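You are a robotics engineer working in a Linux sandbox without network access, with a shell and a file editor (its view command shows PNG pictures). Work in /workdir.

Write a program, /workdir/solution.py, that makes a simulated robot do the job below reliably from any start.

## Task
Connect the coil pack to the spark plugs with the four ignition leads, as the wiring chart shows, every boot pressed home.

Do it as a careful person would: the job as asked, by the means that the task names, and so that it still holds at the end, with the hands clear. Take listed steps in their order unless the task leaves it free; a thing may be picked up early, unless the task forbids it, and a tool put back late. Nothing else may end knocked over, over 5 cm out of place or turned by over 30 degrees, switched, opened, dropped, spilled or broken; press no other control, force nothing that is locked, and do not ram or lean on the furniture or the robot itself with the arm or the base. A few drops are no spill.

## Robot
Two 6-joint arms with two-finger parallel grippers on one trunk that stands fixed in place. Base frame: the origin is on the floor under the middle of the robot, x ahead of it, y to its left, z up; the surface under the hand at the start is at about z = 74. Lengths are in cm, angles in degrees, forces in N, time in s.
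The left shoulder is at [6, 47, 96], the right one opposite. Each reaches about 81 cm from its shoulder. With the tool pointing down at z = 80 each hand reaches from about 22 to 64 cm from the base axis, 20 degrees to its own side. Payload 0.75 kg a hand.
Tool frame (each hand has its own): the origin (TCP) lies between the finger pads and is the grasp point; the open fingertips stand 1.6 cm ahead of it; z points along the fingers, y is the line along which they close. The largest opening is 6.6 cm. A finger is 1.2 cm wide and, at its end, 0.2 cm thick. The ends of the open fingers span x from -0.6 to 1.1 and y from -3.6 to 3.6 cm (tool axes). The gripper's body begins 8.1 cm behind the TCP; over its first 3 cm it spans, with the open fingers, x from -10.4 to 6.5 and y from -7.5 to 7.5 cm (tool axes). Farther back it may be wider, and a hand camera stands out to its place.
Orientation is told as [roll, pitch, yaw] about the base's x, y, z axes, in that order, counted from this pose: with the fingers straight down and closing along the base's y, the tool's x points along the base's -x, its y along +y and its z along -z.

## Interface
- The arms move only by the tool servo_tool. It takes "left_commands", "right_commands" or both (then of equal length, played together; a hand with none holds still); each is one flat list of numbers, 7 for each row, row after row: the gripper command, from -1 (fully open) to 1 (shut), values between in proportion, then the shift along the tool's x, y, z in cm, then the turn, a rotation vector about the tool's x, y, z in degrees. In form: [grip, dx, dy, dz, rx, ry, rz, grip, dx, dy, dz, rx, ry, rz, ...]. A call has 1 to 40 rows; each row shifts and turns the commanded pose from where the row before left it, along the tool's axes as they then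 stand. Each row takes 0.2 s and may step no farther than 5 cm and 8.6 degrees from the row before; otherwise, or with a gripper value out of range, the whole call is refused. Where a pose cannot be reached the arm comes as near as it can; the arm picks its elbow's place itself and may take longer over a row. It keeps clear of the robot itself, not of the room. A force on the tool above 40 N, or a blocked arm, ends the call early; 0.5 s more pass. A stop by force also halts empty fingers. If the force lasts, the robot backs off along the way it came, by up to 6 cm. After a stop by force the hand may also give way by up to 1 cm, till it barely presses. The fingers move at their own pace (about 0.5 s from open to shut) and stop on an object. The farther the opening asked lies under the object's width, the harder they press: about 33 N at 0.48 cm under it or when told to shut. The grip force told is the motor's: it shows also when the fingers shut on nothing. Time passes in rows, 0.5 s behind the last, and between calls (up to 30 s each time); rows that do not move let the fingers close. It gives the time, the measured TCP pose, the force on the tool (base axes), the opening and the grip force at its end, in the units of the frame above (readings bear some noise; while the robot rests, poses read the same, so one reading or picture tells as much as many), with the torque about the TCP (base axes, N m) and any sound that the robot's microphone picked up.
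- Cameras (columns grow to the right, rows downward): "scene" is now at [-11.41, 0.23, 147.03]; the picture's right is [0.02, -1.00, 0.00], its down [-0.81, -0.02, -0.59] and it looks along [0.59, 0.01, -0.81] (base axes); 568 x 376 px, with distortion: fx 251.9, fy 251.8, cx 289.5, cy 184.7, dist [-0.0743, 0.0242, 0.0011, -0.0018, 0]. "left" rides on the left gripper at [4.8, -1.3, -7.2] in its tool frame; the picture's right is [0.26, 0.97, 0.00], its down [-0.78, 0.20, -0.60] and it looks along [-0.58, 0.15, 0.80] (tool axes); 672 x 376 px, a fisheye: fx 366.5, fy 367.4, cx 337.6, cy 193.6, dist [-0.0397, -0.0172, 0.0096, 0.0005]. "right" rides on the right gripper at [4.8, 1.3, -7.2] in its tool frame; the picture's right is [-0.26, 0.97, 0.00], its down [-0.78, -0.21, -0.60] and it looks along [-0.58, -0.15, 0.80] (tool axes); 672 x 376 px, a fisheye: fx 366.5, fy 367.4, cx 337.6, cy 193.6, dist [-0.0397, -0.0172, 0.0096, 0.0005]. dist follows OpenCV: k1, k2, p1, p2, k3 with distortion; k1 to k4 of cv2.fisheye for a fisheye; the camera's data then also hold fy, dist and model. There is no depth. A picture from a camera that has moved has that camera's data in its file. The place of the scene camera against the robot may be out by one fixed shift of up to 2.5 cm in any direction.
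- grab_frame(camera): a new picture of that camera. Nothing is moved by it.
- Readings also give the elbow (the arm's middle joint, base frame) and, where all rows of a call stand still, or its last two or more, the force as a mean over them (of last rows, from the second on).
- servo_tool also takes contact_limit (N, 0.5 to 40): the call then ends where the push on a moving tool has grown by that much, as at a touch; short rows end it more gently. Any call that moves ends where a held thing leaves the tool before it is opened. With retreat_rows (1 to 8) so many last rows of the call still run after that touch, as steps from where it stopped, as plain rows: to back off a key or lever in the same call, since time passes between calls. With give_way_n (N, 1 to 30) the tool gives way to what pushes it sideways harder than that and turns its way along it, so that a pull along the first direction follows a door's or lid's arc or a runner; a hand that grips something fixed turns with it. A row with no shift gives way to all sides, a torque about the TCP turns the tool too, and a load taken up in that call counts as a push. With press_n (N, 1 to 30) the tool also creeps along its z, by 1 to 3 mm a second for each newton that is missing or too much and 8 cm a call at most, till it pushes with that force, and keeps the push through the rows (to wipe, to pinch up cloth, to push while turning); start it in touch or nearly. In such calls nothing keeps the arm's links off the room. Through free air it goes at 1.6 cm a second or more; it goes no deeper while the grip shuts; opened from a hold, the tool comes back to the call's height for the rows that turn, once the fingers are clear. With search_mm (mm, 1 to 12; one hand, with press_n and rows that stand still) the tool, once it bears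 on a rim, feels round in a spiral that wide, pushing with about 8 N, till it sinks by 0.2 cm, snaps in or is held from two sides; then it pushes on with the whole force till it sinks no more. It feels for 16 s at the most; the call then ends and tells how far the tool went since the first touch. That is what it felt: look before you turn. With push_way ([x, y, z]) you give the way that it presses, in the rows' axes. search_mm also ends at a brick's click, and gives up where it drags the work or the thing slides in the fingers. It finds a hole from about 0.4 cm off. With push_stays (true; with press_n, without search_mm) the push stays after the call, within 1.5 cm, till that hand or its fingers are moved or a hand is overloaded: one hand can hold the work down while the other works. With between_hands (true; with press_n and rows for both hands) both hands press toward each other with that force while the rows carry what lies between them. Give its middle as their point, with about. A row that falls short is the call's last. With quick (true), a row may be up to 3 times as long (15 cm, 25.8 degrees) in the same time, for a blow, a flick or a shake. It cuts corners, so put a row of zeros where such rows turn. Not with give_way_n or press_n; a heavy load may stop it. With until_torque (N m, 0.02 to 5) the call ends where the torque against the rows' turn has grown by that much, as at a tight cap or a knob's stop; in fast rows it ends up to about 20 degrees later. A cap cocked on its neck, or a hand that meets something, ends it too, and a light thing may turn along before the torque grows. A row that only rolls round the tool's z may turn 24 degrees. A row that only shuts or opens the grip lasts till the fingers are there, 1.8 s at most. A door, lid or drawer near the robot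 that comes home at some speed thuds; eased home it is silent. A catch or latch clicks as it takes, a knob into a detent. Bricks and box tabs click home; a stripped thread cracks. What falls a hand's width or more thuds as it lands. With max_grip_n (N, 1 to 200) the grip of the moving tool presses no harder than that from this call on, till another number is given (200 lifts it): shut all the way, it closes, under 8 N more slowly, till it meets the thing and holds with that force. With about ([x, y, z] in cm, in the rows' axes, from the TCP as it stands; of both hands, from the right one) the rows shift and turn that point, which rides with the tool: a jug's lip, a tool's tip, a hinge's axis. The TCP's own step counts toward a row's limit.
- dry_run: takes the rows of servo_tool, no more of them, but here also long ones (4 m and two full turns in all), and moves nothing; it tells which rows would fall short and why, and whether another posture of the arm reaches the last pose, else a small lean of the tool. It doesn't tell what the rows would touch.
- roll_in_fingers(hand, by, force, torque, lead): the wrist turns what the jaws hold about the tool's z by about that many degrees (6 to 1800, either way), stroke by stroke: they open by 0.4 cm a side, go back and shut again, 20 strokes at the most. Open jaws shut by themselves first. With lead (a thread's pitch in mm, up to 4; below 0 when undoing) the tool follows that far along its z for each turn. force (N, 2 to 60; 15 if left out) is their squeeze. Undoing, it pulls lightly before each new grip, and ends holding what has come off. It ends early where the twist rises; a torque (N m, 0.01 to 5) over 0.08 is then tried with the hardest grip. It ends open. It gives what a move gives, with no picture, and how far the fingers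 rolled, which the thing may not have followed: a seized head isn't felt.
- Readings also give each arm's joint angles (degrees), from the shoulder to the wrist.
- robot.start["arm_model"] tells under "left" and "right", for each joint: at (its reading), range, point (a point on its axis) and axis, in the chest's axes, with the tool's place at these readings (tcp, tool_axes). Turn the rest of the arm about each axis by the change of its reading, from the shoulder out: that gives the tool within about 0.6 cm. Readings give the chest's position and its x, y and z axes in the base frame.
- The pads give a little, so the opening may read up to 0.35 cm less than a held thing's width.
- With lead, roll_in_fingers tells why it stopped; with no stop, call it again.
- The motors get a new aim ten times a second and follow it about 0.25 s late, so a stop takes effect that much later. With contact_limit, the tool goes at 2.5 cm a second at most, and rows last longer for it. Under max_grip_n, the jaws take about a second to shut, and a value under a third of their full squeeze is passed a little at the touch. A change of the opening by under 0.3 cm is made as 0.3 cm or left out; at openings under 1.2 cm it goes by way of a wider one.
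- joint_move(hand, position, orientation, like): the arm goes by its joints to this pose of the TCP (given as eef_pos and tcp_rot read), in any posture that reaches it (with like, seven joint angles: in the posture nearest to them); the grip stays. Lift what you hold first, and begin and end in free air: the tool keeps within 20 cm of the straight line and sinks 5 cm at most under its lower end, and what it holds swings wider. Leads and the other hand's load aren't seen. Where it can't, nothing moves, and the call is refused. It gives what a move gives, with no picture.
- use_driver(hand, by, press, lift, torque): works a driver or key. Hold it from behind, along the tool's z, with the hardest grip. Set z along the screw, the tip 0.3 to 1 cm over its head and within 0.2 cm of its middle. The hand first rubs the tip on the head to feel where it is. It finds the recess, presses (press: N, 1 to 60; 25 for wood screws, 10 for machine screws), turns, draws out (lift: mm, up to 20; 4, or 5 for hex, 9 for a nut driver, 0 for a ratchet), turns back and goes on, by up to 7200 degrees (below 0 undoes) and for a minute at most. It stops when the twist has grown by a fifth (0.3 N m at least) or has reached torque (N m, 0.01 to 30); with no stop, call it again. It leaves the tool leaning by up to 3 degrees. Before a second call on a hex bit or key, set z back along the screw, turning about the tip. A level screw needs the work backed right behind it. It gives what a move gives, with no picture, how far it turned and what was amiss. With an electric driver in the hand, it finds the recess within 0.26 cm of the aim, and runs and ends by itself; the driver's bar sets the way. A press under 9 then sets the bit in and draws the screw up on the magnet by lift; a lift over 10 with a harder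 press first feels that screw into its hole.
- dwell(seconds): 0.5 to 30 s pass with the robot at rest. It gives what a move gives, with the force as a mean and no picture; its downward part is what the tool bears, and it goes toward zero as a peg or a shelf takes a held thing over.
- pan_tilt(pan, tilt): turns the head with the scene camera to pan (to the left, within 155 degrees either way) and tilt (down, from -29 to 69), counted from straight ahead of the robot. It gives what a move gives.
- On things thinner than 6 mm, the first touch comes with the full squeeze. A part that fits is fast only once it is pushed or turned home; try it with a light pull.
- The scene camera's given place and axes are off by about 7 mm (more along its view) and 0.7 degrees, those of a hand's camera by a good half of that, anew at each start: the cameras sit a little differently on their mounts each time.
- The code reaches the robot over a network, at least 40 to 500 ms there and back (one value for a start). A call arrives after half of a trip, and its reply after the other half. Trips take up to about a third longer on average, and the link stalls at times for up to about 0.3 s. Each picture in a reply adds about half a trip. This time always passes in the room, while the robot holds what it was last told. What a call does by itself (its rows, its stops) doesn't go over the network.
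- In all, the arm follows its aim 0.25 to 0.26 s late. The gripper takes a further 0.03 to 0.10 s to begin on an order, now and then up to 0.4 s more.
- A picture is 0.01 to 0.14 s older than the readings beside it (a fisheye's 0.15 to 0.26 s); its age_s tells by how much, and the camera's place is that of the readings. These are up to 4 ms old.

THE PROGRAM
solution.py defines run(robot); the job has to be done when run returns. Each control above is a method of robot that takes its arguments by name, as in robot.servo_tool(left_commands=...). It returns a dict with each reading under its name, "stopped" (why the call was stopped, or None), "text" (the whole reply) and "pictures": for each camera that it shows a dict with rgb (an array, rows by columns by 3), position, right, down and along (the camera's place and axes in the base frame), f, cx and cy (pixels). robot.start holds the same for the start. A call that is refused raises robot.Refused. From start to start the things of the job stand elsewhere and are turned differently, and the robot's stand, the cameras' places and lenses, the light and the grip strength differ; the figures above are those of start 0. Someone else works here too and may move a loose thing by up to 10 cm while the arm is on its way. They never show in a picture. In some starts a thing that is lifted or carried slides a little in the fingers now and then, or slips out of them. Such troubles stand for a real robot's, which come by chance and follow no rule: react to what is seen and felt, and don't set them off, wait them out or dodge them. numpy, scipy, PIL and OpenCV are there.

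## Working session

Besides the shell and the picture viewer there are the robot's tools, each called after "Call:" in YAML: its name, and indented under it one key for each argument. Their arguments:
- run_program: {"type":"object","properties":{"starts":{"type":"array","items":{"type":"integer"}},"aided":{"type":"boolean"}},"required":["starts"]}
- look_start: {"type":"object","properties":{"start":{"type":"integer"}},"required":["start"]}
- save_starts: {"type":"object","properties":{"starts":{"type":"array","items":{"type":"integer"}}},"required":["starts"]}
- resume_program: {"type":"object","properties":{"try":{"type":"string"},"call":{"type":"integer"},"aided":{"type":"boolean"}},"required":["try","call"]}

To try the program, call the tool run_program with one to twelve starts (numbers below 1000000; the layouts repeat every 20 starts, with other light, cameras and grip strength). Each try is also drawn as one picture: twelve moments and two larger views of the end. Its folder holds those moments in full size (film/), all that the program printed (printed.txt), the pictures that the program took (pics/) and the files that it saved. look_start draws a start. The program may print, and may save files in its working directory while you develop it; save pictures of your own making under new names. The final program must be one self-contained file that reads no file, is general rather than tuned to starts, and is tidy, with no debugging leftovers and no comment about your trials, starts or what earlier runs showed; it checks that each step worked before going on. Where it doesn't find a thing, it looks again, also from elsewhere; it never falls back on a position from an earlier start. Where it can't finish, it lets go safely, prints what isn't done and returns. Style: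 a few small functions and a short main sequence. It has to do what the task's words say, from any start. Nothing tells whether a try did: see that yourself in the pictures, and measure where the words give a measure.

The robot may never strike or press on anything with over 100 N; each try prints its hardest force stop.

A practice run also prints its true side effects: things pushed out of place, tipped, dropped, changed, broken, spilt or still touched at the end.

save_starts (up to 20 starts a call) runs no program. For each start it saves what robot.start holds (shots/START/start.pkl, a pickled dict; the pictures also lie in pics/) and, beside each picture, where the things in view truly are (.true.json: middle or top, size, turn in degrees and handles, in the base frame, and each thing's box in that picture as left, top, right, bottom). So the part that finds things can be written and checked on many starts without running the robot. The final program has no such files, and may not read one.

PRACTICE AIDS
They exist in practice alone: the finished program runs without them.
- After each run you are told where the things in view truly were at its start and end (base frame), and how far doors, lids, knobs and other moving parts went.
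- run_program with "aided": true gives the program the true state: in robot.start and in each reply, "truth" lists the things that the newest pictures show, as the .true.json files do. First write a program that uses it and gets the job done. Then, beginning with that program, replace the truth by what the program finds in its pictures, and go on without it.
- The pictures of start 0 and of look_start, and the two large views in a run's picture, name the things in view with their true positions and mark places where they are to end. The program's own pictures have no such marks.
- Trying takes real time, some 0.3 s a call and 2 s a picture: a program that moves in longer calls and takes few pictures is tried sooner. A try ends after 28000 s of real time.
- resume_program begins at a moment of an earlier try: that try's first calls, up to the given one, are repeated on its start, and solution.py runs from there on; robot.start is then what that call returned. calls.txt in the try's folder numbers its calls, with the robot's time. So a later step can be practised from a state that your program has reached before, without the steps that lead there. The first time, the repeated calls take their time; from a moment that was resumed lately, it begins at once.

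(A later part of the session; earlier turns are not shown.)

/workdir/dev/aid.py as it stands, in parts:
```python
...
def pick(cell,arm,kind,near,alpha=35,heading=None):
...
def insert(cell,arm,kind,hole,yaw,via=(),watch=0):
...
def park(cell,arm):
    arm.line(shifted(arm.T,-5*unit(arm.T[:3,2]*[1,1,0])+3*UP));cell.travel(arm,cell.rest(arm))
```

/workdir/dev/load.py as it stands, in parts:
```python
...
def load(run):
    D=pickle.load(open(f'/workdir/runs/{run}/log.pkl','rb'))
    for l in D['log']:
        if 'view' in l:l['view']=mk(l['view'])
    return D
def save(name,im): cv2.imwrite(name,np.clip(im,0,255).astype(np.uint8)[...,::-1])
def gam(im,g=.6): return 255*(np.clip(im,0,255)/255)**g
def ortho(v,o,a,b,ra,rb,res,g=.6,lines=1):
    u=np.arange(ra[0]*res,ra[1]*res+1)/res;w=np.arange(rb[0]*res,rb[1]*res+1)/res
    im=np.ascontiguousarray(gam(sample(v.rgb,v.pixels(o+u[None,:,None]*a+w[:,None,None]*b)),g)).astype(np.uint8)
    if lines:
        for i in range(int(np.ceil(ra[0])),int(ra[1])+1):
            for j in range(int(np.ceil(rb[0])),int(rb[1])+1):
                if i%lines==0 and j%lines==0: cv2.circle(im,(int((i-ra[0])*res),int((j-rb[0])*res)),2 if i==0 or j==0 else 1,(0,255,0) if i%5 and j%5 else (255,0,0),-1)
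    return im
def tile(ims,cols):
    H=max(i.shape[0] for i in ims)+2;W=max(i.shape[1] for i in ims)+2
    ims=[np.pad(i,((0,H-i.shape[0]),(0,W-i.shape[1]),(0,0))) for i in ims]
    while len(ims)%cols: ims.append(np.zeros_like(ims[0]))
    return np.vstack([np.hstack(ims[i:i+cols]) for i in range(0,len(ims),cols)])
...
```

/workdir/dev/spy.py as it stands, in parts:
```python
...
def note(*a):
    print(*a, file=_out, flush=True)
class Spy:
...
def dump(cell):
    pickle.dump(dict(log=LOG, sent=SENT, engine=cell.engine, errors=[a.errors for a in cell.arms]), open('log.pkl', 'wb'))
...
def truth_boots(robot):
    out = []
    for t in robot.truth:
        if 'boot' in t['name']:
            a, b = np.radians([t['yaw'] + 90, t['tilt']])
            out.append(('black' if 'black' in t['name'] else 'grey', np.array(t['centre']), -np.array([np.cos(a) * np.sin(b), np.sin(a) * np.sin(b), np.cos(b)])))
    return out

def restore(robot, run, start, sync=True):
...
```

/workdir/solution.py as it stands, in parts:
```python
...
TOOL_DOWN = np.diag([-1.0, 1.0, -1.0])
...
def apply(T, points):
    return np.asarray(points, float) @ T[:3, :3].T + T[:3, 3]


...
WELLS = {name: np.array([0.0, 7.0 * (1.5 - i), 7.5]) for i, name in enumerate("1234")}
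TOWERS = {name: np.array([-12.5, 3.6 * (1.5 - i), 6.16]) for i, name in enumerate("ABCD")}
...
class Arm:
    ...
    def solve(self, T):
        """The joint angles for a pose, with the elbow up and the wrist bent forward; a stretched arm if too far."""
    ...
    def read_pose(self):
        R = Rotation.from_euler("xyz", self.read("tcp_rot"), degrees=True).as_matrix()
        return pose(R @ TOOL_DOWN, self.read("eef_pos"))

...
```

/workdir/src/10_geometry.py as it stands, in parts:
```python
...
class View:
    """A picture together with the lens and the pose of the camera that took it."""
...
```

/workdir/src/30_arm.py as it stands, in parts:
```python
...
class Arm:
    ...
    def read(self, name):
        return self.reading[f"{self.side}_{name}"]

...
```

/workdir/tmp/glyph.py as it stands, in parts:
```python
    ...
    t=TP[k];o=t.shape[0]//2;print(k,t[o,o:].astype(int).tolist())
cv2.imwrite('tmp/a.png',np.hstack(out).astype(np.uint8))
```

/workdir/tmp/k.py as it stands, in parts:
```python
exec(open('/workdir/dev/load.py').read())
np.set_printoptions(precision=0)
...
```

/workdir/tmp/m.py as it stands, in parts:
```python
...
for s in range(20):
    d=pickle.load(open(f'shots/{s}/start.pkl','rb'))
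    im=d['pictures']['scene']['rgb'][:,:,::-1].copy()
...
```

```bash
cd /workdir; cat dev/spy.py dev/aid.py dev/load.py; cat tmp/mont.py tmp/last.sh; cat dev/exp9.py
```

```text
import pickle, time, traceback
np.set_printoptions(linewidth=220, suppress=True, precision=2)
LOG = []
_out = open('notes.txt', 'w')
def note(*a):
    print(*a, file=_out, flush=True)
class Spy:
    def __init__(s, robot):
        s._r = robot; s.start = robot.start; s.Refused = robot.Refused; s.n = 0; s.truth = robot.start.get('truth'); s.time = 0
    def __getattr__(s, name):
        f = getattr(s._r, name)
        def call(**kw):
            r = f(**kw); s.n += 1; s.truth = r.get('truth', s.truth); s.time = r.get('time', s.time)
            extra = {k: v for k, v in r.items() if not k.startswith(('left', 'right', 'chest', 'head')) and k not in ('text', 'truth', 'pictures', 'time', 'taken', 'stops so far') and not k.startswith('stopped in') and v}
            if extra: note('   call', s.n, name, {k: v for k, v in kw.items() if not isinstance(v, list)}, extra)
            return r
        return call
def keep(tag, view, **kw):
    LOG.append(dict(tag=tag, view={**view.__dict__, 'rgb': view.rgb.astype(np.uint8)}, **kw))
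def dump(cell):
    pickle.dump(dict(log=LOG, sent=SENT, engine=cell.engine, errors=[a.errors for a in cell.arms]), open('log.pkl', 'wb'))
def show(arm, tag=''):
    note(tag, arm.side, '#%d t=%.0f' % (arm.robot.n, arm.robot.time), 'T', arm.T[:3, 3], 'q', arm.q.round(0), 'lag', (arm.aim[:3, 3] - arm.read_pose()[:3, 3]), 'F', arm.read('contact_force'), 'w', arm.read('width'), arm.read('grasp_force'))
def truth_boots(robot):
    out = []
    for t in robot.truth:
        if 'boot' in t['name']:
            a, b = np.radians([t['yaw'] + 90, t['tilt']])
            out.append(('black' if 'black' in t['name'] else 'grey', np.array(t['centre']), -np.array([np.cos(a) * np.sin(b), np.sin(a) * np.sin(b), np.cos(b)])))
    return out

def restore(robot, run, start, sync=True):
    D = pickle.load(open(f'/workdir/runs/{run}/log.pkl', 'rb'))
    now = robot.start
    robot.start = pickle.load(open(f'/workdir/shots/{start}/start.pkl', 'rb'))
    cell = Cell(robot); cell.engine = D['engine']; cell.calibrate = lambda: None
    for a, e in zip(cell.arms, D['errors']):
        a.errors = e; a.reading = now; a.aim = a.read_pose(); a.opening = 0 if a.read('grasp_force') > 5 else a.read('width')
        q = a.solve(a.aim)
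        if sync: a.reading = robot.joint_move(hand=a.side, position=a.aim[:3,3].tolist(), orientation=Rotation.from_matrix(a.aim[:3,:3]@TOOL_DOWN).as_euler('xyz',degrees=True).tolist(), like=np.insert(q,2,0).tolist())
    return cell

SENT = []
_send = Arm.send
def _logged(self, poses, **options):
    ok = _send(self, poses, **options)
    SENT.append(dict(side=self.side, n=self.robot.n, ok=ok, aim=self.solve(self.aim), read=self.solve(self.read_pose()), F=self.read('contact_force'), M=self.read('wrist_torque'), options=options, w=self.read('width')))
    return ok
Arm.send = _logged
LEN={'black':3.5,'grey':2.0};OFF=np.array([.42,.2,0]);GRIP={'black':5.9,'grey':2.85};DEPTH={'black':4.7,'grey':1.45}
def tb(robot,kind,near):
    bs=[b for b in truth_boots(robot) if b[0]==kind and norm(b[1]-near)<9]
    if not bs:
        robot.grab_frame(camera='scene');bs=[b for b in truth_boots(robot) if b[0]==kind]
    k,c,d=min(bs,key=lambda b:norm(b[1]-near))
    return c+OFF+d*LEN[kind],d
def pick(cell,arm,kind,near,alpha=35,heading=None):
    robot=cell.robot
    tip,d=tb(robot,kind,near);G=tip-d*GRIP[kind];n=-UP if heading is None else spin(2,heading)[:,0];n=unit(n-d*(d@n));a=np.radians(alpha)
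    z=np.cos(a)*n+np.sin(a)*d;x=np.cos(a)*d-np.sin(a)*n;Rm=np.column_stack([x,np.cross(z,x),z])
    T=pose(Rm,G-Rm@[.35,0,.3]);low=apply(T,finger_points(3))[:,2].min();T=shifted(T,-z*max(0,TABLE+.1-low)/-z[2])
    note('grip in tool',apply(inv(T),G),'q',arm.solve(T),arm.ease(arm.solve(T)))
    arm.opening=4.2 if kind=='black' else 3.6
    back=UP if heading is None else -z
    cell.travel(arm,arm.solve(shifted(T,6*back)));keep('above',cell.look(arm),T=arm.T,truth=truth_boots(robot),kind=kind);show(arm,'above')
    arm.line(shifted(T,1.0*back),step=1.5);show(arm,'near');note(arm.settle(np.zeros(3),T[:3,3],Rm,.1));show(arm,'settled')
    arm.fingers(0);show(arm,'shut');keep('shut',cell.look(arm),T=arm.T,truth=truth_boots(robot),kind=kind)
    arm.line(shifted(T,(13 if heading is None else 3)*UP));show(arm,'lifted');keep('lifted',cell.look(arm),T=arm.T,truth=truth_boots(robot),kind=kind)
def inhand(robot,arm,kind):
    tip,d=tb(robot,kind,arm.T[:3,3]);return apply(inv(arm.T),tip),arm.T[:3,:3].T@d
def over(tip,d,hole,yaw):
    y=unit(np.array([0,1,0])-d*d[1]);A=np.column_stack([d,y,np.cross(d,y)])
    Y=spin(2,yaw)[:,1];Rm=np.column_stack([-UP,Y,np.cross(-UP,Y)])@A.T
    return pose(Rm,hole-Rm@tip)
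def insert(cell,arm,kind,hole,yaw,via=(),watch=0):
    robot=cell.robot;o=cell.other(arm)
    def st(tag):
        t,d=tb(robot,kind,hole);note(tag,'#%d'%robot.n,'tip',t-hole,'d',d,'mine',apply(arm.T,tip)-hole,arm.T[:3,:3]@way,'lead',arm.solve(arm.aim)-arm.solve(arm.read_pose()),'F',arm.read('contact_force'),'w',arm.read('width'))
    tip,way=inhand(robot,arm,kind);note('inhand',tip,way)
    for p,h in via: cell.travel(arm,arm.solve(over(tip,way,apply(cell.engine,p),h)))
    cell.travel(arm,arm.solve(over(tip,way,hole+3*UP,yaw)));show(arm,'hover')
    keep('watch',cell.look_at(o,hole+2*UP,watch,30,30),T=arm.T,truth=truth_boots(robot),kind=kind)
    tip,way=inhand(robot,arm,kind);note('inhand',tip,way)
    T=over(tip,way,hole+1.2*UP,yaw);R=T[:3,:3]
    arm.line(T,step=.7);st('low')
    keep('own',cell.look(arm),T=arm.T,truth=truth_boots(robot),kind=kind);keep('watch',cell.look(o),T=arm.T,truth=truth_boots(robot),kind=kind)
    stall=0
    for i in range(20):
        e=apply(arm.T,tip)-hole
        arm.correct(tip,hole+UP*(e[2]-(.2 if e[2]>-.4 else .5) if norm(e[:2])<.1 or e[2]>.5 or e[2]<-.2 else e[2]),R);st('step')
        z=(apply(arm.T,tip)-hole)[2]
        stall=stall+1 if e[2]-z<.08 and z<.1 else 0
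        if stall>=2 or z<-DEPTH[kind]+.7:break
    for f in (8,14,20,26,29):
        snap=arm.press(f,10);st('press %d'%f)
        if snap:break
    keep('own',cell.look(arm),T=arm.T,truth=truth_boots(robot),kind=kind);keep('watch',cell.look(o),T=arm.T,truth=truth_boots(robot),kind=kind)
    st('relaxed')
    arm.fingers(3.6 if kind=='black' else 2.5);show(arm,'open')
    arm.send([arm.aim@pose(np.eye(3),[0,0,-k]) for k in(1,2,4,6,8)]);show(arm,'back')
    keep('own',cell.look(arm),T=arm.T,truth=truth_boots(robot),kind=kind);keep('watch',cell.look(o),T=arm.T,truth=truth_boots(robot),kind=kind)
    st('left')
def park(cell,arm):
    arm.line(shifted(arm.T,-5*unit(arm.T[:3,2]*[1,1,0])+3*UP));cell.travel(arm,cell.rest(arm))
import pickle,time,glob,sys,os
exec(''.join(open(f).read() for f in sorted(glob.glob('/workdir/src/[1-8]*.py'))))
np.set_printoptions(linewidth=200,suppress=True,precision=2)
def mk(d):
    v=View.__new__(View);v.__dict__.update(d);v.rgb=v.rgb.astype(np.float32);return v
def load(run):
    D=pickle.load(open(f'/workdir/runs/{run}/log.pkl','rb'))
    for l in D['log']:
        if 'view' in l:l['view']=mk(l['view'])
    return D
def save(name,im): cv2.imwrite(name,np.clip(im,0,255).astype(np.uint8)[...,::-1])
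def gam(im,g=.6): return 255*(np.clip(im,0,255)/255)**g
def ortho(v,o,a,b,ra,rb,res,g=.6,lines=1):
    u=np.arange(ra[0]*res,ra[1]*res+1)/res;w=np.arange(rb[0]*res,rb[1]*res+1)/res
    im=np.ascontiguousarray(gam(sample(v.rgb,v.pixels(o+u[None,:,None]*a+w[:,None,None]*b)),g)).astype(np.uint8)
    if lines:
        for i in range(int(np.ceil(ra[0])),int(ra[1])+1):
            for j in range(int(np.ceil(rb[0])),int(rb[1])+1):
                if i%lines==0 and j%lines==0: cv2.circle(im,(int((i-ra[0])*res),int((j-rb[0])*res)),2 if i==0 or j==0 else 1,(0,255,0) if i%5 and j%5 else (255,0,0),-1)
    return im
def tile(ims,cols):
    H=max(i.shape[0] for i in ims)+2;W=max(i.shape[1] for i in ims)+2
    ims=[np.pad(i,((0,H-i.shape[0]),(0,W-i.shape[1]),(0,0))) for i in ims]
    while len(ims)%cols: ims.append(np.zeros_like(ims[0]))
    return np.vstack([np.hstack(ims[i:i+cols]) for i in range(0,len(ims),cols)])
def tboots(truth):
    out=[]
    for t in truth:
        if 'boot' in t['name']:
            a,b=np.radians([t['yaw']+90,t['tilt']]);d=-np.array([np.cos(a)*np.sin(b),np.sin(a)*np.sin(b),np.cos(b)])
            if abs(t['tilt']-90)<20 and d[0]>0: d=d*[-1,-1,1]
            out.append(('black' if 'black' in t['name'] else 'grey',np.array(t['centre']),d))
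    return out
S16=[0,6,9,11,14,15,17,18,19,4,8,13]
import sys,cv2,numpy as np,os
out=sys.argv[1]; cols=int(sys.argv[2]); sc=float(sys.argv[3]); fs=sys.argv[4:]
ims=[]
for f in fs:
    im=cv2.imread(f)
    if 'left' in os.path.basename(f) or 'right' in os.path.basename(f):
        if os.environ.get('FLIP'): im=im[::-1,::-1].copy()
    g=float(os.environ.get('GAMMA',1))
    if g!=1: im=(255*(im/255.)**g).astype(np.uint8)
    im=cv2.resize(im,None,fx=sc,fy=sc,interpolation=cv2.INTER_CUBIC if sc>1 else cv2.INTER_AREA)
    cv2.putText(im,os.path.basename(f)[:-4],(5,18),0,0.55,(0,255,255),1,cv2.LINE_AA)
    ims.append(im)
H=max(i.shape[0] for i in ims);W=max(i.shape[1] for i in ims)
ims=[cv2.copyMakeBorder(i,0,H-i.shape[0],0,W-i.shape[1],0) for i in ims]
while len(ims)%cols: ims.append(np.zeros_like(ims[0]))
cv2.imwrite(out,np.vstack([np.hstack(ims[i:i+cols]) for i in range(0,len(ims),cols)]))
R=$(ls -d /workdir/runs/*/ | tail -1); echo $R; cut -c1-${W:-250} $R/notes.txt
def run(robot):
    robot=Spy(robot);cell=Cell(robot)
    try:
        set_up(cell)
        keep('scene',View(robot.grab_frame(camera='scene')['pictures']['scene']),truth=robot.truth)
        things=robot.truth
        for arm in cell.arms:
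            leads=[t for t in things if 'lead' in t['name'] and t['centre'][1]*arm.sign>0]
            c=np.mean([t['centre'] for t in leads],0)-[3,0,0]
            for az,el,dist,roll in((0,80,30,0),(0,50,30,0),(-70,55,28,0),(60,55,28,0),(-90,85,26,0)):
                v=cell.look_at(arm,c,az*arm.sign,el,dist,roll)
                if v: keep('survey',v,side=arm.side,T=arm.T,truth=robot.truth)
                else: note('no view',arm.side,az,el)
            v=cell.look_at(arm,c+[7,0,0],-20*arm.sign,70,18,0)
            if v: keep('close',v,side=arm.side,T=arm.T,truth=robot.truth)
            cell.travel(arm,cell.rest(arm))
        keep('scene',View(robot.grab_frame(camera='scene')['pictures']['scene']),truth=robot.truth)
    except Exception: note(traceback.format_exc())
    dump(cell)
```

View /workdir/start0/pics/000_scene.png

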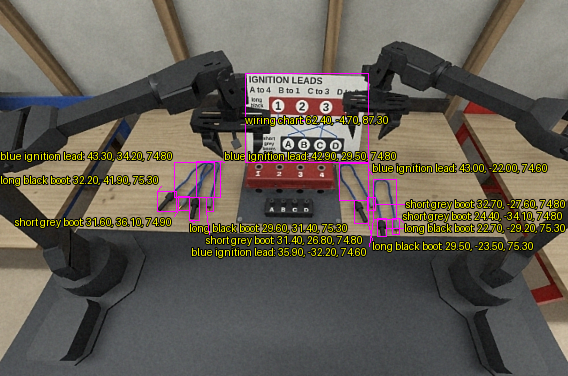

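```bash
cd /workdir; cat > tmp/t.py <<'E'
exec(open('/workdir/dev/load.py').read())
ims=[]
for s in range(20):
    st=pickle.load(open(f'shots/{s}/start.pkl','rb'))
    v=View(st['pictures']['scene'])
    im=ortho(v,np.array([0,0,74.4]),np.array([0,-1.,0]),np.array([-1.,0,0]),(-55,55),(-68,-18),4.4,lines=0,g=.8)
    cv2.putText(im,str(s),(5,18),0,.6,(255,255,0),2)
    ims.append(im)
save('tmp/a.png',tile(ims,4))
E
python tmp/t.py; cat shots/0/pics/*scene*.true.json | head -c 3000
```

```text
{"time_s": 0.0, "things": [{"name": "blue ignition lead", "centre": [43.3, 34.2, 74.8], "corners": [[50.2, 33.2, 74.3], [36.3, 40.1, 75.3], [34.4, 35.0, 75.1], [49.4, 29.4, 74.5]], "top_z": 75.4, "box": [174, 162, 214, 197]}, {"name": "long black boot", "centre": [32.2, 41.9, 75.3], "size": [2.6, 2.6, 7.0], "yaw": -114.0, "tilt": 90, "foot_top_z": [73.9, 76.7], "box": [157, 191, 176, 211]}, {"name": "short grey boot", "centre": [31.6, 36.1, 74.9], "size": [1.7, 1.7, 4.0], "yaw": -112.0, "tilt": 85, "foot_top_z": [73.8, 75.9], "box": [178, 196, 189, 210]}, {"name": "blue ignition lead", "centre": [42.9, 29.5, 74.8], "corners": [[50.3, 27.7, 75.0], [50.1, 31.0, 75.1], [34.1, 31.6, 75.3], [34.4, 26.9, 74.8]], "top_z": 75.3, "box": [196, 161, 220, 197]}, {"name": "long black boot", "centre": [29.6, 31.4, 75.3], "size": [2.6, 2.6, 7.0], "yaw": -87.0, "tilt": 90, "foot_top_z": [74.0, 76.7], "box": [189, 197, 199, 220]}, {"name": "short grey boot", "centre": [31.4, 26.8, 74.8], "size": [1.7, 1.7, 4.0], "yaw": -88.0, "tilt": 90, "foot_top_z": [74.0, 75.7], "box": [206, 197, 213, 211]}, {"name": "blue ignition lead", "centre": [43.0, -22.0, 74.6], "corners": [[50.7, -21.8, 74.3], [49.5, -18.7, 74.4], [33.8, -22.2, 75.3], [35.5, -26.7, 74.8]], "top_z": 75.4, "box": [339, 163, 368, 200]}, {"name":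 "long black boot", "centre": [29.5, -23.5, 75.3], "size": [2.6, 2.6, 7.0], "yaw": -74.0, "tilt": 90, "foot_top_z": [74.0, 76.6], "box": [354, 200, 368, 223]}, {"name": "short grey boot", "centre": [32.7, -27.6, 74.8], "size": [1.7, 1.7, 4.0], "yaw": -74.0, "tilt": 90, "foot_top_z": [74.0, 75.7], "box": [367, 197, 375, 210]}, {"name": "blue ignition lead", "centre": [35.9, -32.2, 74.6], "corners": [[43.2, -31.2, 74.4], [27.2, -29.4, 75.3], [27.4, -34.2, 74.8], [43.3, -34.5, 74.3]], "top_z": 75.4, "box": [373, 179, 396, 219]}, {"name": "long black boot", "centre": [22.7, -29.2, 75.3], "size": [2.6, 2.6, 7.0], "yaw": -93.0, "tilt": 90, "foot_top_z": [74.0, 76.6], "box": [377, 218, 386, 236]}, {"name": "short grey boot", "centre": [24.4, -34.1, 74.8], "size": [1.7, 1.7, 4.0], "yaw": -93.0, "tilt": 90, "foot_top_z": [74.0, 75.7], "box": [392, 218, 399, 234]}, {"name": "wiring chart", "centre": [62.4, -4.7, 87.3], "size": [42.0, 19.3, 26.5], "yaw": -92.0, "tilt": 0, "foot_top_z": [74.0, 100.5], "box": [245, 73, 368, 162]}]}
```

View /workdir/tmp/a.png

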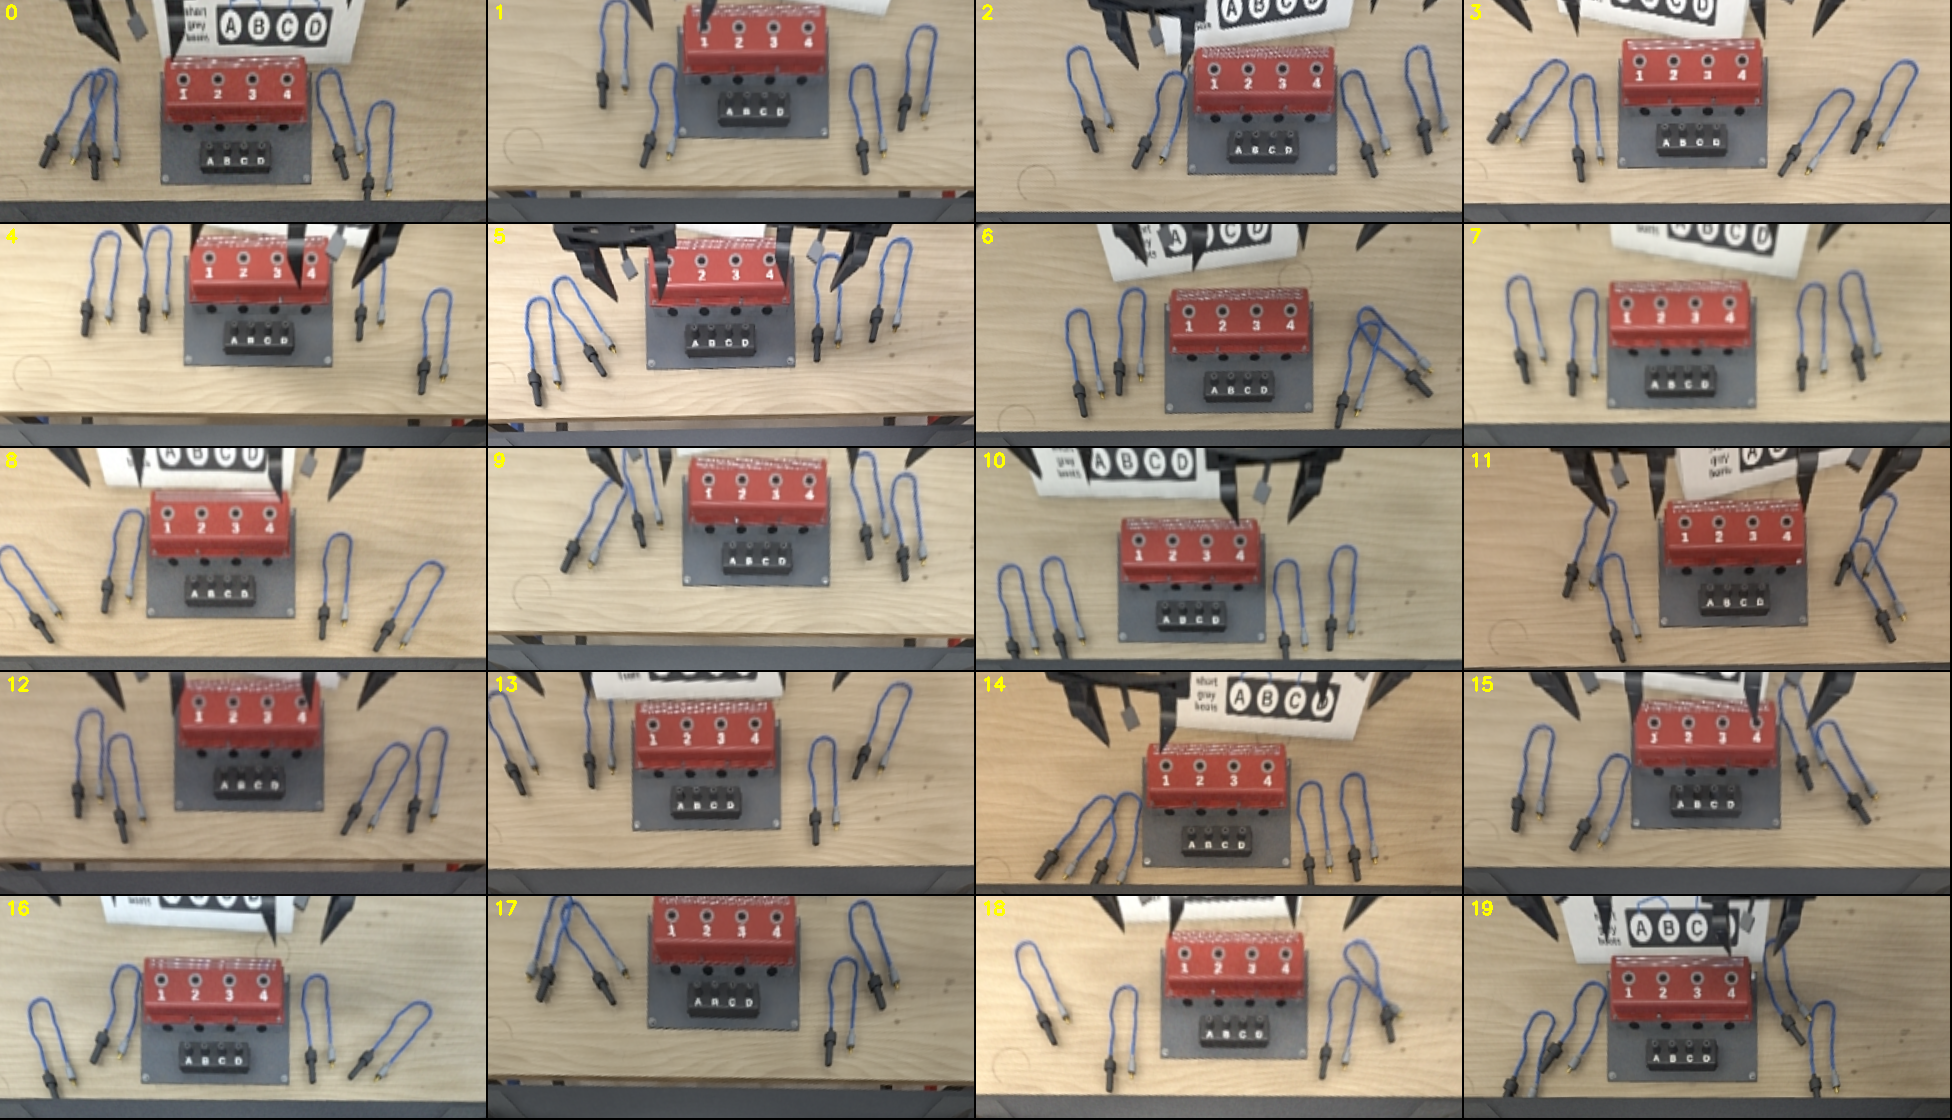

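```bash
cd /workdir; cat dev/exp6.py dev/exp7.py; tail -n 12 runs/012_start0/notes.txt | cut -c1-260; python - <<'E'
exec(open('/workdir/dev/load.py').read())
D=load('007_start0');print(D['engine'])
E
```

```text
def run(robot):
    robot=Spy(robot);cell=restore(robot,'007_start0',0);L,R=cell.arms
    hole=apply(cell.engine,WELLS['4']);yaw=-20
    def st(tag):
        t,d=tb(robot,'black',hole);note(tag,'#%d'%robot.n,'tip',t-hole,'d',d,'T',R.T[:3,3]-hole,R.T[:3,2],'F',R.read('contact_force'),R.read('wrist_torque'),'w',R.read('width'),*inhand(robot,R,'black'))
        return (t-hole)[2]
    try:
        R.send([R.aim]);st('start')
        for f in (8,12,16,20,24,28):
            way=(R.aim[:3,:3].T@-UP).tolist()
            ok=R.send([R.aim]*15,press_n=f,push_way=way,give_way_n=1);R.aim=R.read_pose();st('f=%d'%f)
            if f==8:note(R.reading['text'])
            if R.reading.get('heard'):break
    except Exception: note(traceback.format_exc())
    dump(cell)
def run(robot):
    robot=Spy(robot);cell=restore(robot,'007_start0',0);L,R=cell.arms;E=cell.engine
    try:
        robot.grab_frame(camera='scene')
        pick(cell,L,'black',[29.6,31.4,75])
        w=apply(E,WELLS['2'])
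        insert(cell,L,'black',w,-80,via=[([0,18,12],-80)],watch=40)
        note(truth_boots(robot))
        pick(cell,L,'grey',w,35,-80)
        insert(cell,L,'grey',apply(E,TOWERS['D']),-20,watch=80)
        park(cell,R);park(cell,L);robot.grab_frame(camera='scene');note(robot.n,truth_boots(robot))
    except Exception: note(traceback.format_exc())
    dump(cell)
right_joint angles: [50.8, 23.8, 0.0, 117.0, -132.0, 24.9, 145.5]
right_elbow: [17.12, -33.4, 121.0]
right joints allow a turn about the tool's z of: [30.0, -320.0]
chest position: [-0.06, -0.05, 96.0]
chest axes: [[1.0, 0.0, 0.0004], [0.0, 1.0, 0.0002], [-0.0004, -0.0002, 1.0]]
head pan, tilt: [0.1, 52.0]
f=12 #3 tip [-0.07  0.01 -1.5 ] d [-0.04 -0.03 -1.  ] T [-0.11 -0.14  5.17] [ 0.73  0.43 -0.53] F [-4.5, -4.0, 14.0] [-0.2, 0.25, 0.11] w 2.45 [5.59 0.06 3.64] [ 0.87 -0.01  0.49]
f=16 #4 tip [-0.07  0.01 -1.6 ] d [-0.04 -0.03 -1.  ] T [-0.12 -0.16  5.03] [ 0.74  0.43 -0.52] F [-3.8, -3.9, 16.6] [-0.07, 0.03, 0.21] w 2.45 [5.59 0.09 3.54] [ 0.88 -0.01  0.47]
f=20 #5 tip [-0.07 -0.1  -1.8 ] d [-0.04 -0.03 -1.  ] T [-0.17 -0.2   4.86] [ 0.75  0.44 -0.5 ] F [-2.8, -2.7, 22.4] [-0.25, 0.1, 0.11] w 2.45 [ 5.7  -0.02  3.44] [ 0.89 -0.01  0.45]
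f=24 #6 tip [-0.02 -0.06 -2.2 ] d [-0.03 -0.02 -1.  ] T [-0.21 -0.24  4.42] [ 0.76  0.44 -0.48] F [-2.4, -2.9, 26.8] [-0.22, -0.01, 0.04] w 2.45 [ 5.7  -0.01  3.38] [ 0.89 -0.01  0.45]
   call 7 servo_tool {'press_n': 28, 'give_way_n': 1} {'heard': 'snap'}
f=28 #7 tip [-0.02  0.   -4.8 ] d [-0. -0. -1.] T [-0.38 -0.34  1.8 ] [ 0.77  0.44 -0.46] F [-4.3, -5.4, 35.9] [-0.51, 0.24, -0.05] w 2.45 [5.65 0.   3.45] [ 0.89 -0.02  0.46]
[[ 1.   -0.    0.   43.44]
 [ 0.    1.    0.    0.2 ]
 [ 0.    0.    1.   74.  ]
 [ 0.    0.    0.    1.  ]]
```

```bash
cd /workdir; python - <<'E'
s=open('dev/aid.py').read()
s=s.replace("""    st('relaxed')
""","""    st('pressed')
    resync(arm);st('synced')
""")
s+='''
def resync(a):
    T=a.read_pose();q=a.solve(T)
    a.reading=a.robot.joint_move(hand=a.side, position=T[:3,3].tolist(), orientation=Rotation.from_matrix(T[:3,:3]@TOOL_DOWN).as_euler('xyz',degrees=True).tolist(), like=np.insert(q,2,0).tolist());a.aim=T
'''
open('dev/aid.py','w').write(s)
E
cat > dev/exp10.py <<'E'
def run(robot):
    robot=Spy(robot);cell=restore(robot,'007_start0',0);L,R=cell.arms;E=cell.engine
    try:
        for near,well,tower,yaw in (([29.5,-23.5,75],'3','C',70),([22.7,-29.2,75],'4','A',70)):
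            robot.grab_frame(camera='scene')
            pick(cell,R,'black',near)
            w=apply(E,WELLS[well])
            insert(cell,R,'black',w,yaw,via=[([0,-18,12],yaw)],watch=-40)
            note(truth_boots(robot))
            pick(cell,R,'grey',w+[4,-1,2],35,yaw)
            t=apply(E,TOWERS[tower])
            insert(cell,R,'grey',t,20,via=[(WELLS[well]+[4,-2,7],yaw),(WELLS[well]+[-7,-5,7],45)],watch=-80)
            park(cell,R)
        park(cell,L);robot.grab_frame(camera='scene');note(robot.n,truth_boots(robot))
    except Exception: note(traceback.format_exc())
    dump(cell)
E
cat src/[1-4]*.py dev/spy.py dev/aid.py dev/exp10.py > solution.py
```

```text
(no output)
```

Call:
resume_program:
  try: "007_start0"
  call: 48
  aided: true

```text
start 0: the program ran to its end; ended at 294 s after 183 calls; force stops 0; side effects: ht coil is still touched; picture: runs/017_start0/film.png
truly, at the start (base frame, cm): blue ignition lead middle [43.3, 34.2, 74.8]; long black boot middle [32.2, 41.9, 75.3], turned -114.0 degrees; short grey boot middle [31.6, 36.1, 74.9], turned -112.0 degrees; blue ignition lead middle [42.9, 29.5, 74.8]; long black boot middle [29.6, 31.4, 75.3], turned -87.0 degrees; short grey boot middle [31.4, 26.8, 74.8], turned -88.0 degrees; blue ignition lead middle [43.0, -22.0, 74.6]; long black boot middle [29.5, -23.5, 75.3], turned -74.0 degrees; short grey boot middle [32.7, -27.6, 74.8], turned -74.0 degrees; blue ignition lead middle [35.9, -32.2, 74.6]; long black boot middle [22.7, -29.2, 75.3], turned -93.0 degrees; short grey boot middle [24.4, -34.1, 74.8], turned -93.0 degrees; wiring chart middle [62.4, -4.7, 87.3], turned -92.0 degrees
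truly, at the end (base frame, cm): blue ignition lead middle [43.3, 34.2, 74.8]; long black boot middle [32.2, 41.9, 75.3], turned -114.0 degrees; short grey boot middle [31.6, 36.1, 74.9], turned -112.0 degrees; blue ignition lead middle [42.9, 29.5, 74.8]; long black boot middle [29.6, 31.4, 75.3], turned -87.0 degrees; short grey boot middle [31.4, 26.8, 74.8], turned -88.0 degrees; blue ignition lead middle [36.2, -1.8, 91.8]; long black boot middle [43.0, -3.5, 80.2], turned -20.0 degrees; short grey boot middle [30.5, -1.8, 80.8], turned -68.0 degrees; blue ignition lead middle [42.1, -9.5, 95.6]; long black boot middle [43.0, -10.5, 80.3], turned -19.0 degrees; short grey boot middle [46.6, -12.6, 88.5], turned -20.0 degrees; wiring chart middle [62.4, -4.7, 87.3], turned -92.0 degrees
```

```bash
cd /workdir; W=215 sh tmp/last.sh | grep -v '^step' | head -90
```

```text
/workdir/runs/017_start0/
grip in tool [ 0.35 -0.    0.73] q [36.18 45.13 89.   11.61 79.4  14.59] 17.871672015426064
above right #6 t=96 T [ 32.74 -22.99  81.14] q [36. 38. 90. 11. 86. 15.] lag [0.16 0.54 0.55] F [-6.9, -6.0, 2.8] w 4.22 0.0
near right #7 t=98 T [ 32.44 -22.98  76.27] q [36. 44. 90. 11. 80. 15.] lag [0.46 0.53 0.42] F [-6.2, -4.6, 4.2] w 4.22 0.1
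0.08962399513038358
settled right #15 t=104 T [ 32.95 -22.5   75.65] q [36. 45. 89. 11. 80. 14.] lag [0.38 0.5  0.65] F [-4.9, -4.0, 0.2] w 4.22 0.1
shut right #16 t=105 T [ 32.94 -22.42  75.66] q [36. 45. 89. 12. 80. 14.] lag [0.39 0.42 0.64] F [-0.3, -0.9, 0.4] w 1.6 33.4
lifted right #19 t=108 T [ 32.39 -22.79  87.28] q [36. 32. 88. 11. 95. 17.] lag [0.51 0.34 1.4 ] F [-0.2, -0.1, -5.7] w 1.6 33.5
inhand [5.27 0.11 4.09] [0.82 0.01 0.58]
hover right #23 t=117 T [43.05 -4.1  89.92] q [  41.   26.  102.   85.   23. -102.] lag [0.34 0.47 1.24] F [-6.5, -6.3, 2.2] w 1.6 32.7
inhand [5.15 0.04 4.17] [ 0.82 -0.01  0.57]
low #27 tip [-0.34 -0.25  0.5 ] d [-0.01 -0.02 -1.  ] mine [-0.28 -0.14  0.46] [-0.01 -0.01 -1.  ] lead [-0.18 -0.56 -0.16  0.5   0.2  -0.17] F [0.8, 1.9, 3.9] w 1.6
press 8 #42 tip [-0.04 -0.05 -2.7 ] d [-0.01 -0.02 -1.  ] mine [ 0.05  0.07 -2.75] [-0.  0. -1.] lead [0. 0. 0. 0. 0. 0.] F [1.6, 4.7, 9.6] w 2.45
press 14 #43 tip [-0.04 -0.05 -2.8 ] d [-0.01 -0.02 -1.  ] mine [ 0.06  0.09 -2.78] [-0.    0.01 -1.  ] lead [0. 0. 0. 0. 0. 0.] F [-1.8, -0.3, 13.2] w 2.45
press 20 #44 tip [-0.04 -0.05 -2.8 ] d [-0.01 -0.02 -1.  ] mine [ 0.09  0.15 -2.86] [ 0.    0.01 -1.  ] lead [0. 0. 0. 0. 0. 0.] F [-2.9, -2.9, 21.8] w 2.45
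   call 45 servo_tool {'press_n': 26, 'give_way_n': 1} {'heard': 'snap'}
press 26 #45 tip [-0.02  0.   -4.8 ] d [-0. -0. -1.] mine [ 0.1   0.16 -4.84] [ 0.01  0.01 -1.  ] lead [0. 0. 0. 0. 0. 0.] F [-5.3, -6.1, 29.0] w 2.45
pressed #49 tip [-0.02  0.   -4.8 ] d [-0. -0. -1.] mine [ 0.11  0.17 -4.84] [ 0.01  0.01 -1.  ] lead [ 0.01 -0.02 -0.05 -0.28 -0.09  0.33] F [-6.8, -6.2, 30.3] w 2.45
synced #50 tip [-0.02  0.   -4.8 ] d [-0. -0. -1.] mine [ 0.08  0.18 -4.85] [ 0.01  0.02 -1.  ] lead [-0.01  0.01 -0.1  -0.33 -0.1   0.32] F [-3.2, -3.8, 8.2] w 2.45
open right #51 t=148 T [43.35 -3.74 83.25] q [  41.   36.  103.  115.   26. -134.] lag [ 0.04 -0.    0.  ] F [1.8, 1.2, -0.7] w 3.54 0.0
back right #52 t=149 T [ 40.93 -10.16  86.02] q [  36.   24.  117.  110.   30. -133.] lag [ 0.35 -0.    1.5 ] F [5.4, 5.5, -5.7] w 3.54 0.0
left #56 tip [-0.02  0.   -4.8 ] d [-0. -0. -1.] mine [-2.52 -6.42 -2.12] [-0.01 -0.01 -1.  ] lead [-0.32 -1.66 -0.1  -0.2   0.2   0.51] F [5.6, 5.0, -6.3] w 3.54
[('black', array([32.2, 41.9, 75.3]), array([-0.91,  0.41, -0.  ])), ('grey', array([31.6, 36.1, 74.9]), array([-0.92,  0.37, -0.09])), ('black', array([29.6, 31.4, 75.3]), array([-1.  , -0.05, -0.  ])), ('grey', ar
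grip in tool [0.35 0.   0.3 ] q [  38.1    37.04   93.57   87.91   24.98 -108.22] 12.97773542475283
above right #59 t=154 T [45.05 -8.66 87.39] q [  35.   27.  105.   86.   28. -109.] lag [0.63 0.26 1.03] F [-6.8, -3.0, 0.7] w 3.54 0.1
near right #60 t=155 T [46.66 -5.35 84.2 ] q [  37.   36.   97.   89.   26. -110.] lag [0.38 0.69 1.2 ] F [-5.7, -5.1, 4.2] w 3.54 0.1
0.14767996619130536
settled right #68 t=162 T [47.24 -3.85 84.93] q [  38.   37.   94.   88.   25. -109.] lag [0.7  0.37 2.68] F [1.5, 1.6, -6.0] w 3.54 0.1
shut right #69 t=163 T [47.24 -3.9  84.97] q [  38.   37.   94.   87.   25. -108.] lag [0.71 0.42 2.64] F [2.5, 1.5, 0.2] w 1.53 33.0
lifted right #72 t=165 T [46.86 -4.32 85.17] q [ 38.  36.  93.  79.  25. -99.] lag [0.47 0.43 2.64] F [2.3, 1.8, -7.4] w 1.53 33.1
inhand [2.72 0.03 2.01] [ 0.79 -0.02  0.61]
hover right #77 t=178 T [31.08 -2.49 85.65] q [ 75.  29. 107. -80.  41. 119.] lag [-0.05  0.8   0.88] F [-0.4, -8.2, 2.0] w 1.53 33.5
inhand [2.69 0.09 2.01] [ 0.81 -0.    0.59]
low #81 tip [ 0.08 -0.93  0.34] d [-0.05 -0.02 -1.  ] mine [ 0.13 -0.85  0.3 ] [-0.01 -0.02 -1.  ] lead [ 0.5  -0.46 -0.75 -0.56  0.21  0.21] F [-0.5, -6.0, 3.8] w 1.53
press 8 #92 tip [-0.05 -0.   -0.76] d [-0.02 -0.01 -1.  ] mine [-0.02  0.1  -0.82] [-0.  0. -1.] lead [0. 0. 0. 0. 0. 0.] F [-2.0, -4.2, 10.5] w 1.53
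press 14 #93 tip [-0.08 -0.02 -0.96] d [-0.03 -0.01 -1.  ] mine [ 0.06  0.12 -0.94] [ 0.01  0.01 -1.  ] lead [0. 0. 0. 0. 0. 0.] F [-3.5, -3.5, 16.9] w 1.53
   call 94 servo_tool {'press_n': 20, 'give_way_n': 1} {'heard': 'snap'}
press 20 #94 tip [-0.05 -0.   -1.36] d [-0.02 -0.01 -1.  ] mine [ 0.12  0.1  -1.36] [ 0.02  0.02 -1.  ] lead [0. 0. 0. 0. 0. 0.] F [-3.0, -4.4, 20.0] w 1.53
pressed #98 tip [-0.05 -0.   -1.36] d [-0.02 -0.01 -1.  ] mine [ 0.12  0.1  -1.36] [ 0.02  0.02 -1.  ] lead [0. 0. 0. 0. 0. 0.] F [-2.9, -5.5, 20.4] w 1.53
synced #99 tip [-0.05 -0.   -1.36] d [-0.02 -0.01 -1.  ] mine [ 0.1   0.09 -1.36] [ 0.02  0.02 -1.  ] lead [-0.07 -0.03 -0.03  0.09 -0.12 -0.09] F [-1.2, -0.8, 8.0] w 1.53
open right #100 t=203 T [30.95 -1.72 82.12] q [ 76.  35. 106. -90.  43. 131.] lag [0.05 0.05 0.04] F [-0.3, -2.9, 0.4] w 2.52 0.0
back right #101 t=204 T [24.61 -4.12 85.12] q [ 85.  27. 115. -82.  48. 130.] lag [0.07 0.27 1.4 ] F [0.7, 7.4, -6.1] w 2.52 0.0
left #105 tip [-0.08 -0.02 -1.36] d [-0.03 -0.01 -1.  ] mine [-6.3  -2.48  1.67] [ 0.02 -0.   -1.  ] lead [-0.01 -1.55 -0.27  0.17  0.23 -0.71] F [0.3, 7.0, -7.0] w 2.52
grip in tool [0.35 0.   0.73] q [ 28.59  32.55 117.63  19.87  62.11  17.14] 30.451984982338388
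above right #111 t=219 T [ 25.86 -29.63  81.43] q [ 28.  23. 119.  18.  70.  20.] lag [0.36 0.46 0.26] F [-3.7, -3.3, 1.5] w 4.22 0.0
near right #112 t=221 T [ 25.76 -29.55  76.54] q [ 29.  31. 119.  19.  64.  18.] lag [0.46 0.39 0.15] F [-5.0, -2.6, 4.5] w 4.22 0.0
0.11175368879729097
settled right #120 t=227 T [ 26.19 -29.16  75.59] q [ 28.  33. 117.  20.  62.  17.] lag [0.6  0.17 0.18] F [-5.6, -3.5, 4.0] w 4.22 0.0
shut right #121 t=228 T [ 26.24 -29.13  75.57] q [ 28.  33. 117.  20.  62.  17.] lag [0.55 0.14 0.2 ] F [-5.3, -3.3, 2.9] w 1.6 33.1
lifted right #124 t=231 T [ 25.59 -29.59  87.77] q [ 28.  15. 117.  18.  82.  24.] lag [0.62 0.42 0.91] F [-0.9, -0.4, -5.5] w 1.6 33.6
inhand [ 5.19 -0.04  4.11] [ 0.81 -0.02  0.59]
hover right #128 t=240 T [ 43.   -11.    90.14] q [  33.   20.  112.   86.   29. -109.] lag [0.41 0.4  0.97] F [-5.9, -4.5, 1.2] w 1.6 33.1
inhand [ 5.02 -0.09  4.02] [ 0.82 -0.03  0.58]
low #132 tip [-0.36 -0.21  0.6 ] d [-0.01 -0.03 -1.  ] mine [-0.29 -0.11  0.63] [-0.01 -0.02 -1.  ] lead [-0.29 -0.4   0.1   1.59  0.55 -1.7 ] F [-0.8, 0.1, 3.0] w 1.6
press 8 #149 tip [-0.04 -0.05 -2.6 ] d [-0.01 -0.02 -1.  ] mine [ 0.   -0.11 -2.53] [-0.01 -0.01 -1.  ] lead [0. 0. 0. 0. 0. 0.] F [4.1, 2.5, 7.5] w 2.45
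press 14 #150 tip [-0.04 -0.05 -2.7 ] d [-0.01 -0.02 -1.  ] mine [ 0.03 -0.11 -2.68] [-0.01 -0.02 -1.  ] lead [0. 0. 0. 0. 0. 0.] F [-0.9, -3.8, 20.1] w 2.45
press 20 #151 tip [-0.04 -0.05 -2.8 ] d [-0.01 -0.02 -1.  ] mine [ 0.08 -0.01 -2.77] [-0.01 -0.01 -1.  ] lead [0. 0. 0. 0. 0. 0.] F [-3.3, -5.3, 25.2] w 2.45
press 26 #152 tip [-0.04 -0.05 -4.  ] d [-0.01 -0.02 -1.  ] mine [ 0.07  0.04 -3.99] [-0.  0. -1.] lead [0. 0. 0. 0. 0. 0.] F [1.0, -0.1, 24.1] w 2.45
   call 153 servo_tool {'press_n': 29, 'give_way_n': 1} {'heard': 'snap'}
press 29 #153 tip [-0.02  0.   -4.7 ] d [-0. -0. -1.] mine [ 0.11  0.08 -4.71] [ 0.01  0.02 -1.  ] lead [0. 0. 0. 0. 0. 0.] F [-3.8, -1.9, 32.1] w 2.45
pressed #157 tip [-0.02  0.   -4.7 ] d [-0. -0. -1.] mine [ 0.12  0.08 -4.71] [ 0.01  0.02 -1.  ] lead [ 0.01 -0.01  0.02  0.02 -0.   -0.02] F [-3.4, -1.5, 32.4] w 2.45
synced #158 tip [-0.02  0.   -4.7 ] d [-0. -0. -1.] mine [ 0.11  0.11 -4.72] [ 0.01  0.02 -1.  ] lead [ 0.04 -0.08 -0.05 -0.25 -0.27  0.36] F [-1.4, -1.2, 6.6] w 2.45
open right #159 t=275 T [ 43.39 -10.69  83.22] q [  33.   31.  113.  111.   34. -137.] lag [ 0.05 -0.05 -0.02] F [-1.3, -0.5, 0.6] w 3.57 0.0
back right #160 t=276 T [ 41.25 -17.11  86.17] q [  25.   20.  124.  102.   38. -134.] lag [ 0.24 -0.06  1.35] F [6.3, 3.5, -6.7] w 3.57 0.0
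left #164 tip [-0.02  0.   -4.7 ] d [-0. -0. -1.] mine [-2.25 -6.4  -1.75] [-0.01  0.01 -1.  ] lead [-0.2  -1.81  0.02 -0.23 -0.06  0.84] F [6.4, 4.5, -7.1] w 3.57
[('black', array([32.2, 41.9, 75.3]), array([-0.91,  0.41, -0.  ])), ('grey', array([31.6, 36.1, 74.9]), array([-0.92,  0.37, -0.09])), ('black', array([29.6, 31.4, 75.3]), array([-1.  , -0.05, -0.  ])), ('grey', ar
grip in tool [0.35 0.   0.3 ] q [  31.1    31.36  103.46   87.63   29.24 -114.21] 17.235691838192636
above right #167 t=281 T [ 45.38 -15.69  87.8 ] q [  26.   22.  112.   82.   33. -112.] lag [0.26 0.55 0.78] F [-7.2, -4.1, 1.7] w 3.57 0.1
near right #168 t=282 T [ 46.54 -12.29  84.56] q [  30.   30.  106.   87.   30. -114.] lag [0.42 0.8  0.87] F [-5.5, -4.6, 3.7] w 3.57 0.0
0.0658484888307661
settled right #176 t=289 T [ 47.18 -10.73  84.84] q [  31.   31.  103.   88.   30. -115.] lag [-0.77  1.15  0.22] F [-4.6, -6.5, 6.9] w 3.5 0.0
shut right #177 t=290 T [ 46.9  -10.49  84.64] q [  31.   32.  103.   88.   30. -114.] lag [-0.48  0.91  0.42] F [-2.0, -3.6, 4.1] w 1.02 33.0
lifted right #180 t=292 T [ 46.54 -10.94  85.65] q [  31.   30.  103.   79.   30. -105.] lag [0.69 0.19 2.16] F [2.2, 1.2, -6.4] w 1.02 33.1
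inhand [ 2.46 -0.    1.88] [ 0.8  -0.03  0.6 ]
Traceback (most recent call last):
  File "solution.py", line 712, in run
    insert(cell,R,'grey',t,20,via=[(WELLS[well]+[4,-2,7],yaw),(WELLS[well]+[-7,-5,7],45)],watch=-80)
    ~~~~~~^^^^^^^^^^^^^^^^^^^^^^^^^^^^^^^^^^^^^^^^^^^^^^^^^^^^^^^^^^^^^^^^^^^^^^^^^^^^^^^^^^^^^^^^^^
  File "solution.py", line 671, in insert
    for p,h in via: cell.travel(arm,arm.solve(over(tip,way,apply(cell.engine,p),h)))
                    ~~~~~~~~~~~^^^^^^^^^^^^^^^^^^^^^^^^^^^^^^^^^^^^^^^^^^^^^^^^^^^^^
  File "solution.py", line 517, in travel
    raise Trouble(f"the {arm.side} arm cannot get to {arm.tool(goal)[:3, 3].round()}")
<run_path>.Trouble: the right arm cannot get to [ 36. -15.  92.]
```

```bash
cd /workdir; python - <<'E'
exec(open('/workdir/dev/load.py').read())
D=load('017_start0');L=D['log']
print([(i,l['tag'],l.get('kind')) for i,l in enumerate(L)])
idx=[8,9,10,11,14,15,16,18,19,23,28,29,30,31,32]
ims=[]
for i in idx:
    if i>=len(L): continue
    im=np.ascontiguousarray(gam(L[i]['view'].rgb,.7)[::-1,::-1]).astype(np.uint8);cv2.putText(im,f"{i} {L[i]['tag']}",(5,20),0,.7,(255,255,0),2);ims.append(im)
save('tmp/a.png',cv2.resize(tile(ims,3),None,fx=.9,fy=.9,interpolation=cv2.INTER_AREA))
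E
```

```text
[(0, 'above', 'black'), (1, 'shut', 'black'), (2, 'lifted', 'black'), (3, 'watch', 'black'), (4, 'own', 'black'), (5, 'watch', 'black'), (6, 'own', 'black'), (7, 'watch', 'black'), (8, 'own', 'black'), (9, 'watch', 'black'), (10, 'above', 'grey'), (11, 'shut', 'grey'), (12, 'lifted', 'grey'), (13, 'watch', 'grey'), (14, 'own', 'grey'), (15, 'watch', 'grey'), (16, 'own', 'grey'), (17, 'watch', 'grey'), (18, 'own', 'grey'), (19, 'watch', 'grey'), (20, 'above', 'black'), (21, 'shut', 'black'), (22, 'lifted', 'black'), (23, 'watch', 'black'), (24, 'own', 'black'), (25, 'watch', 'black'), (26, 'own', 'black'), (27, 'watch', 'black'), (28, 'own', 'black'), (29, 'watch', 'black'), (30, 'above', 'grey'), (31, 'shut', 'grey'), (32, 'lifted', 'grey')]
```

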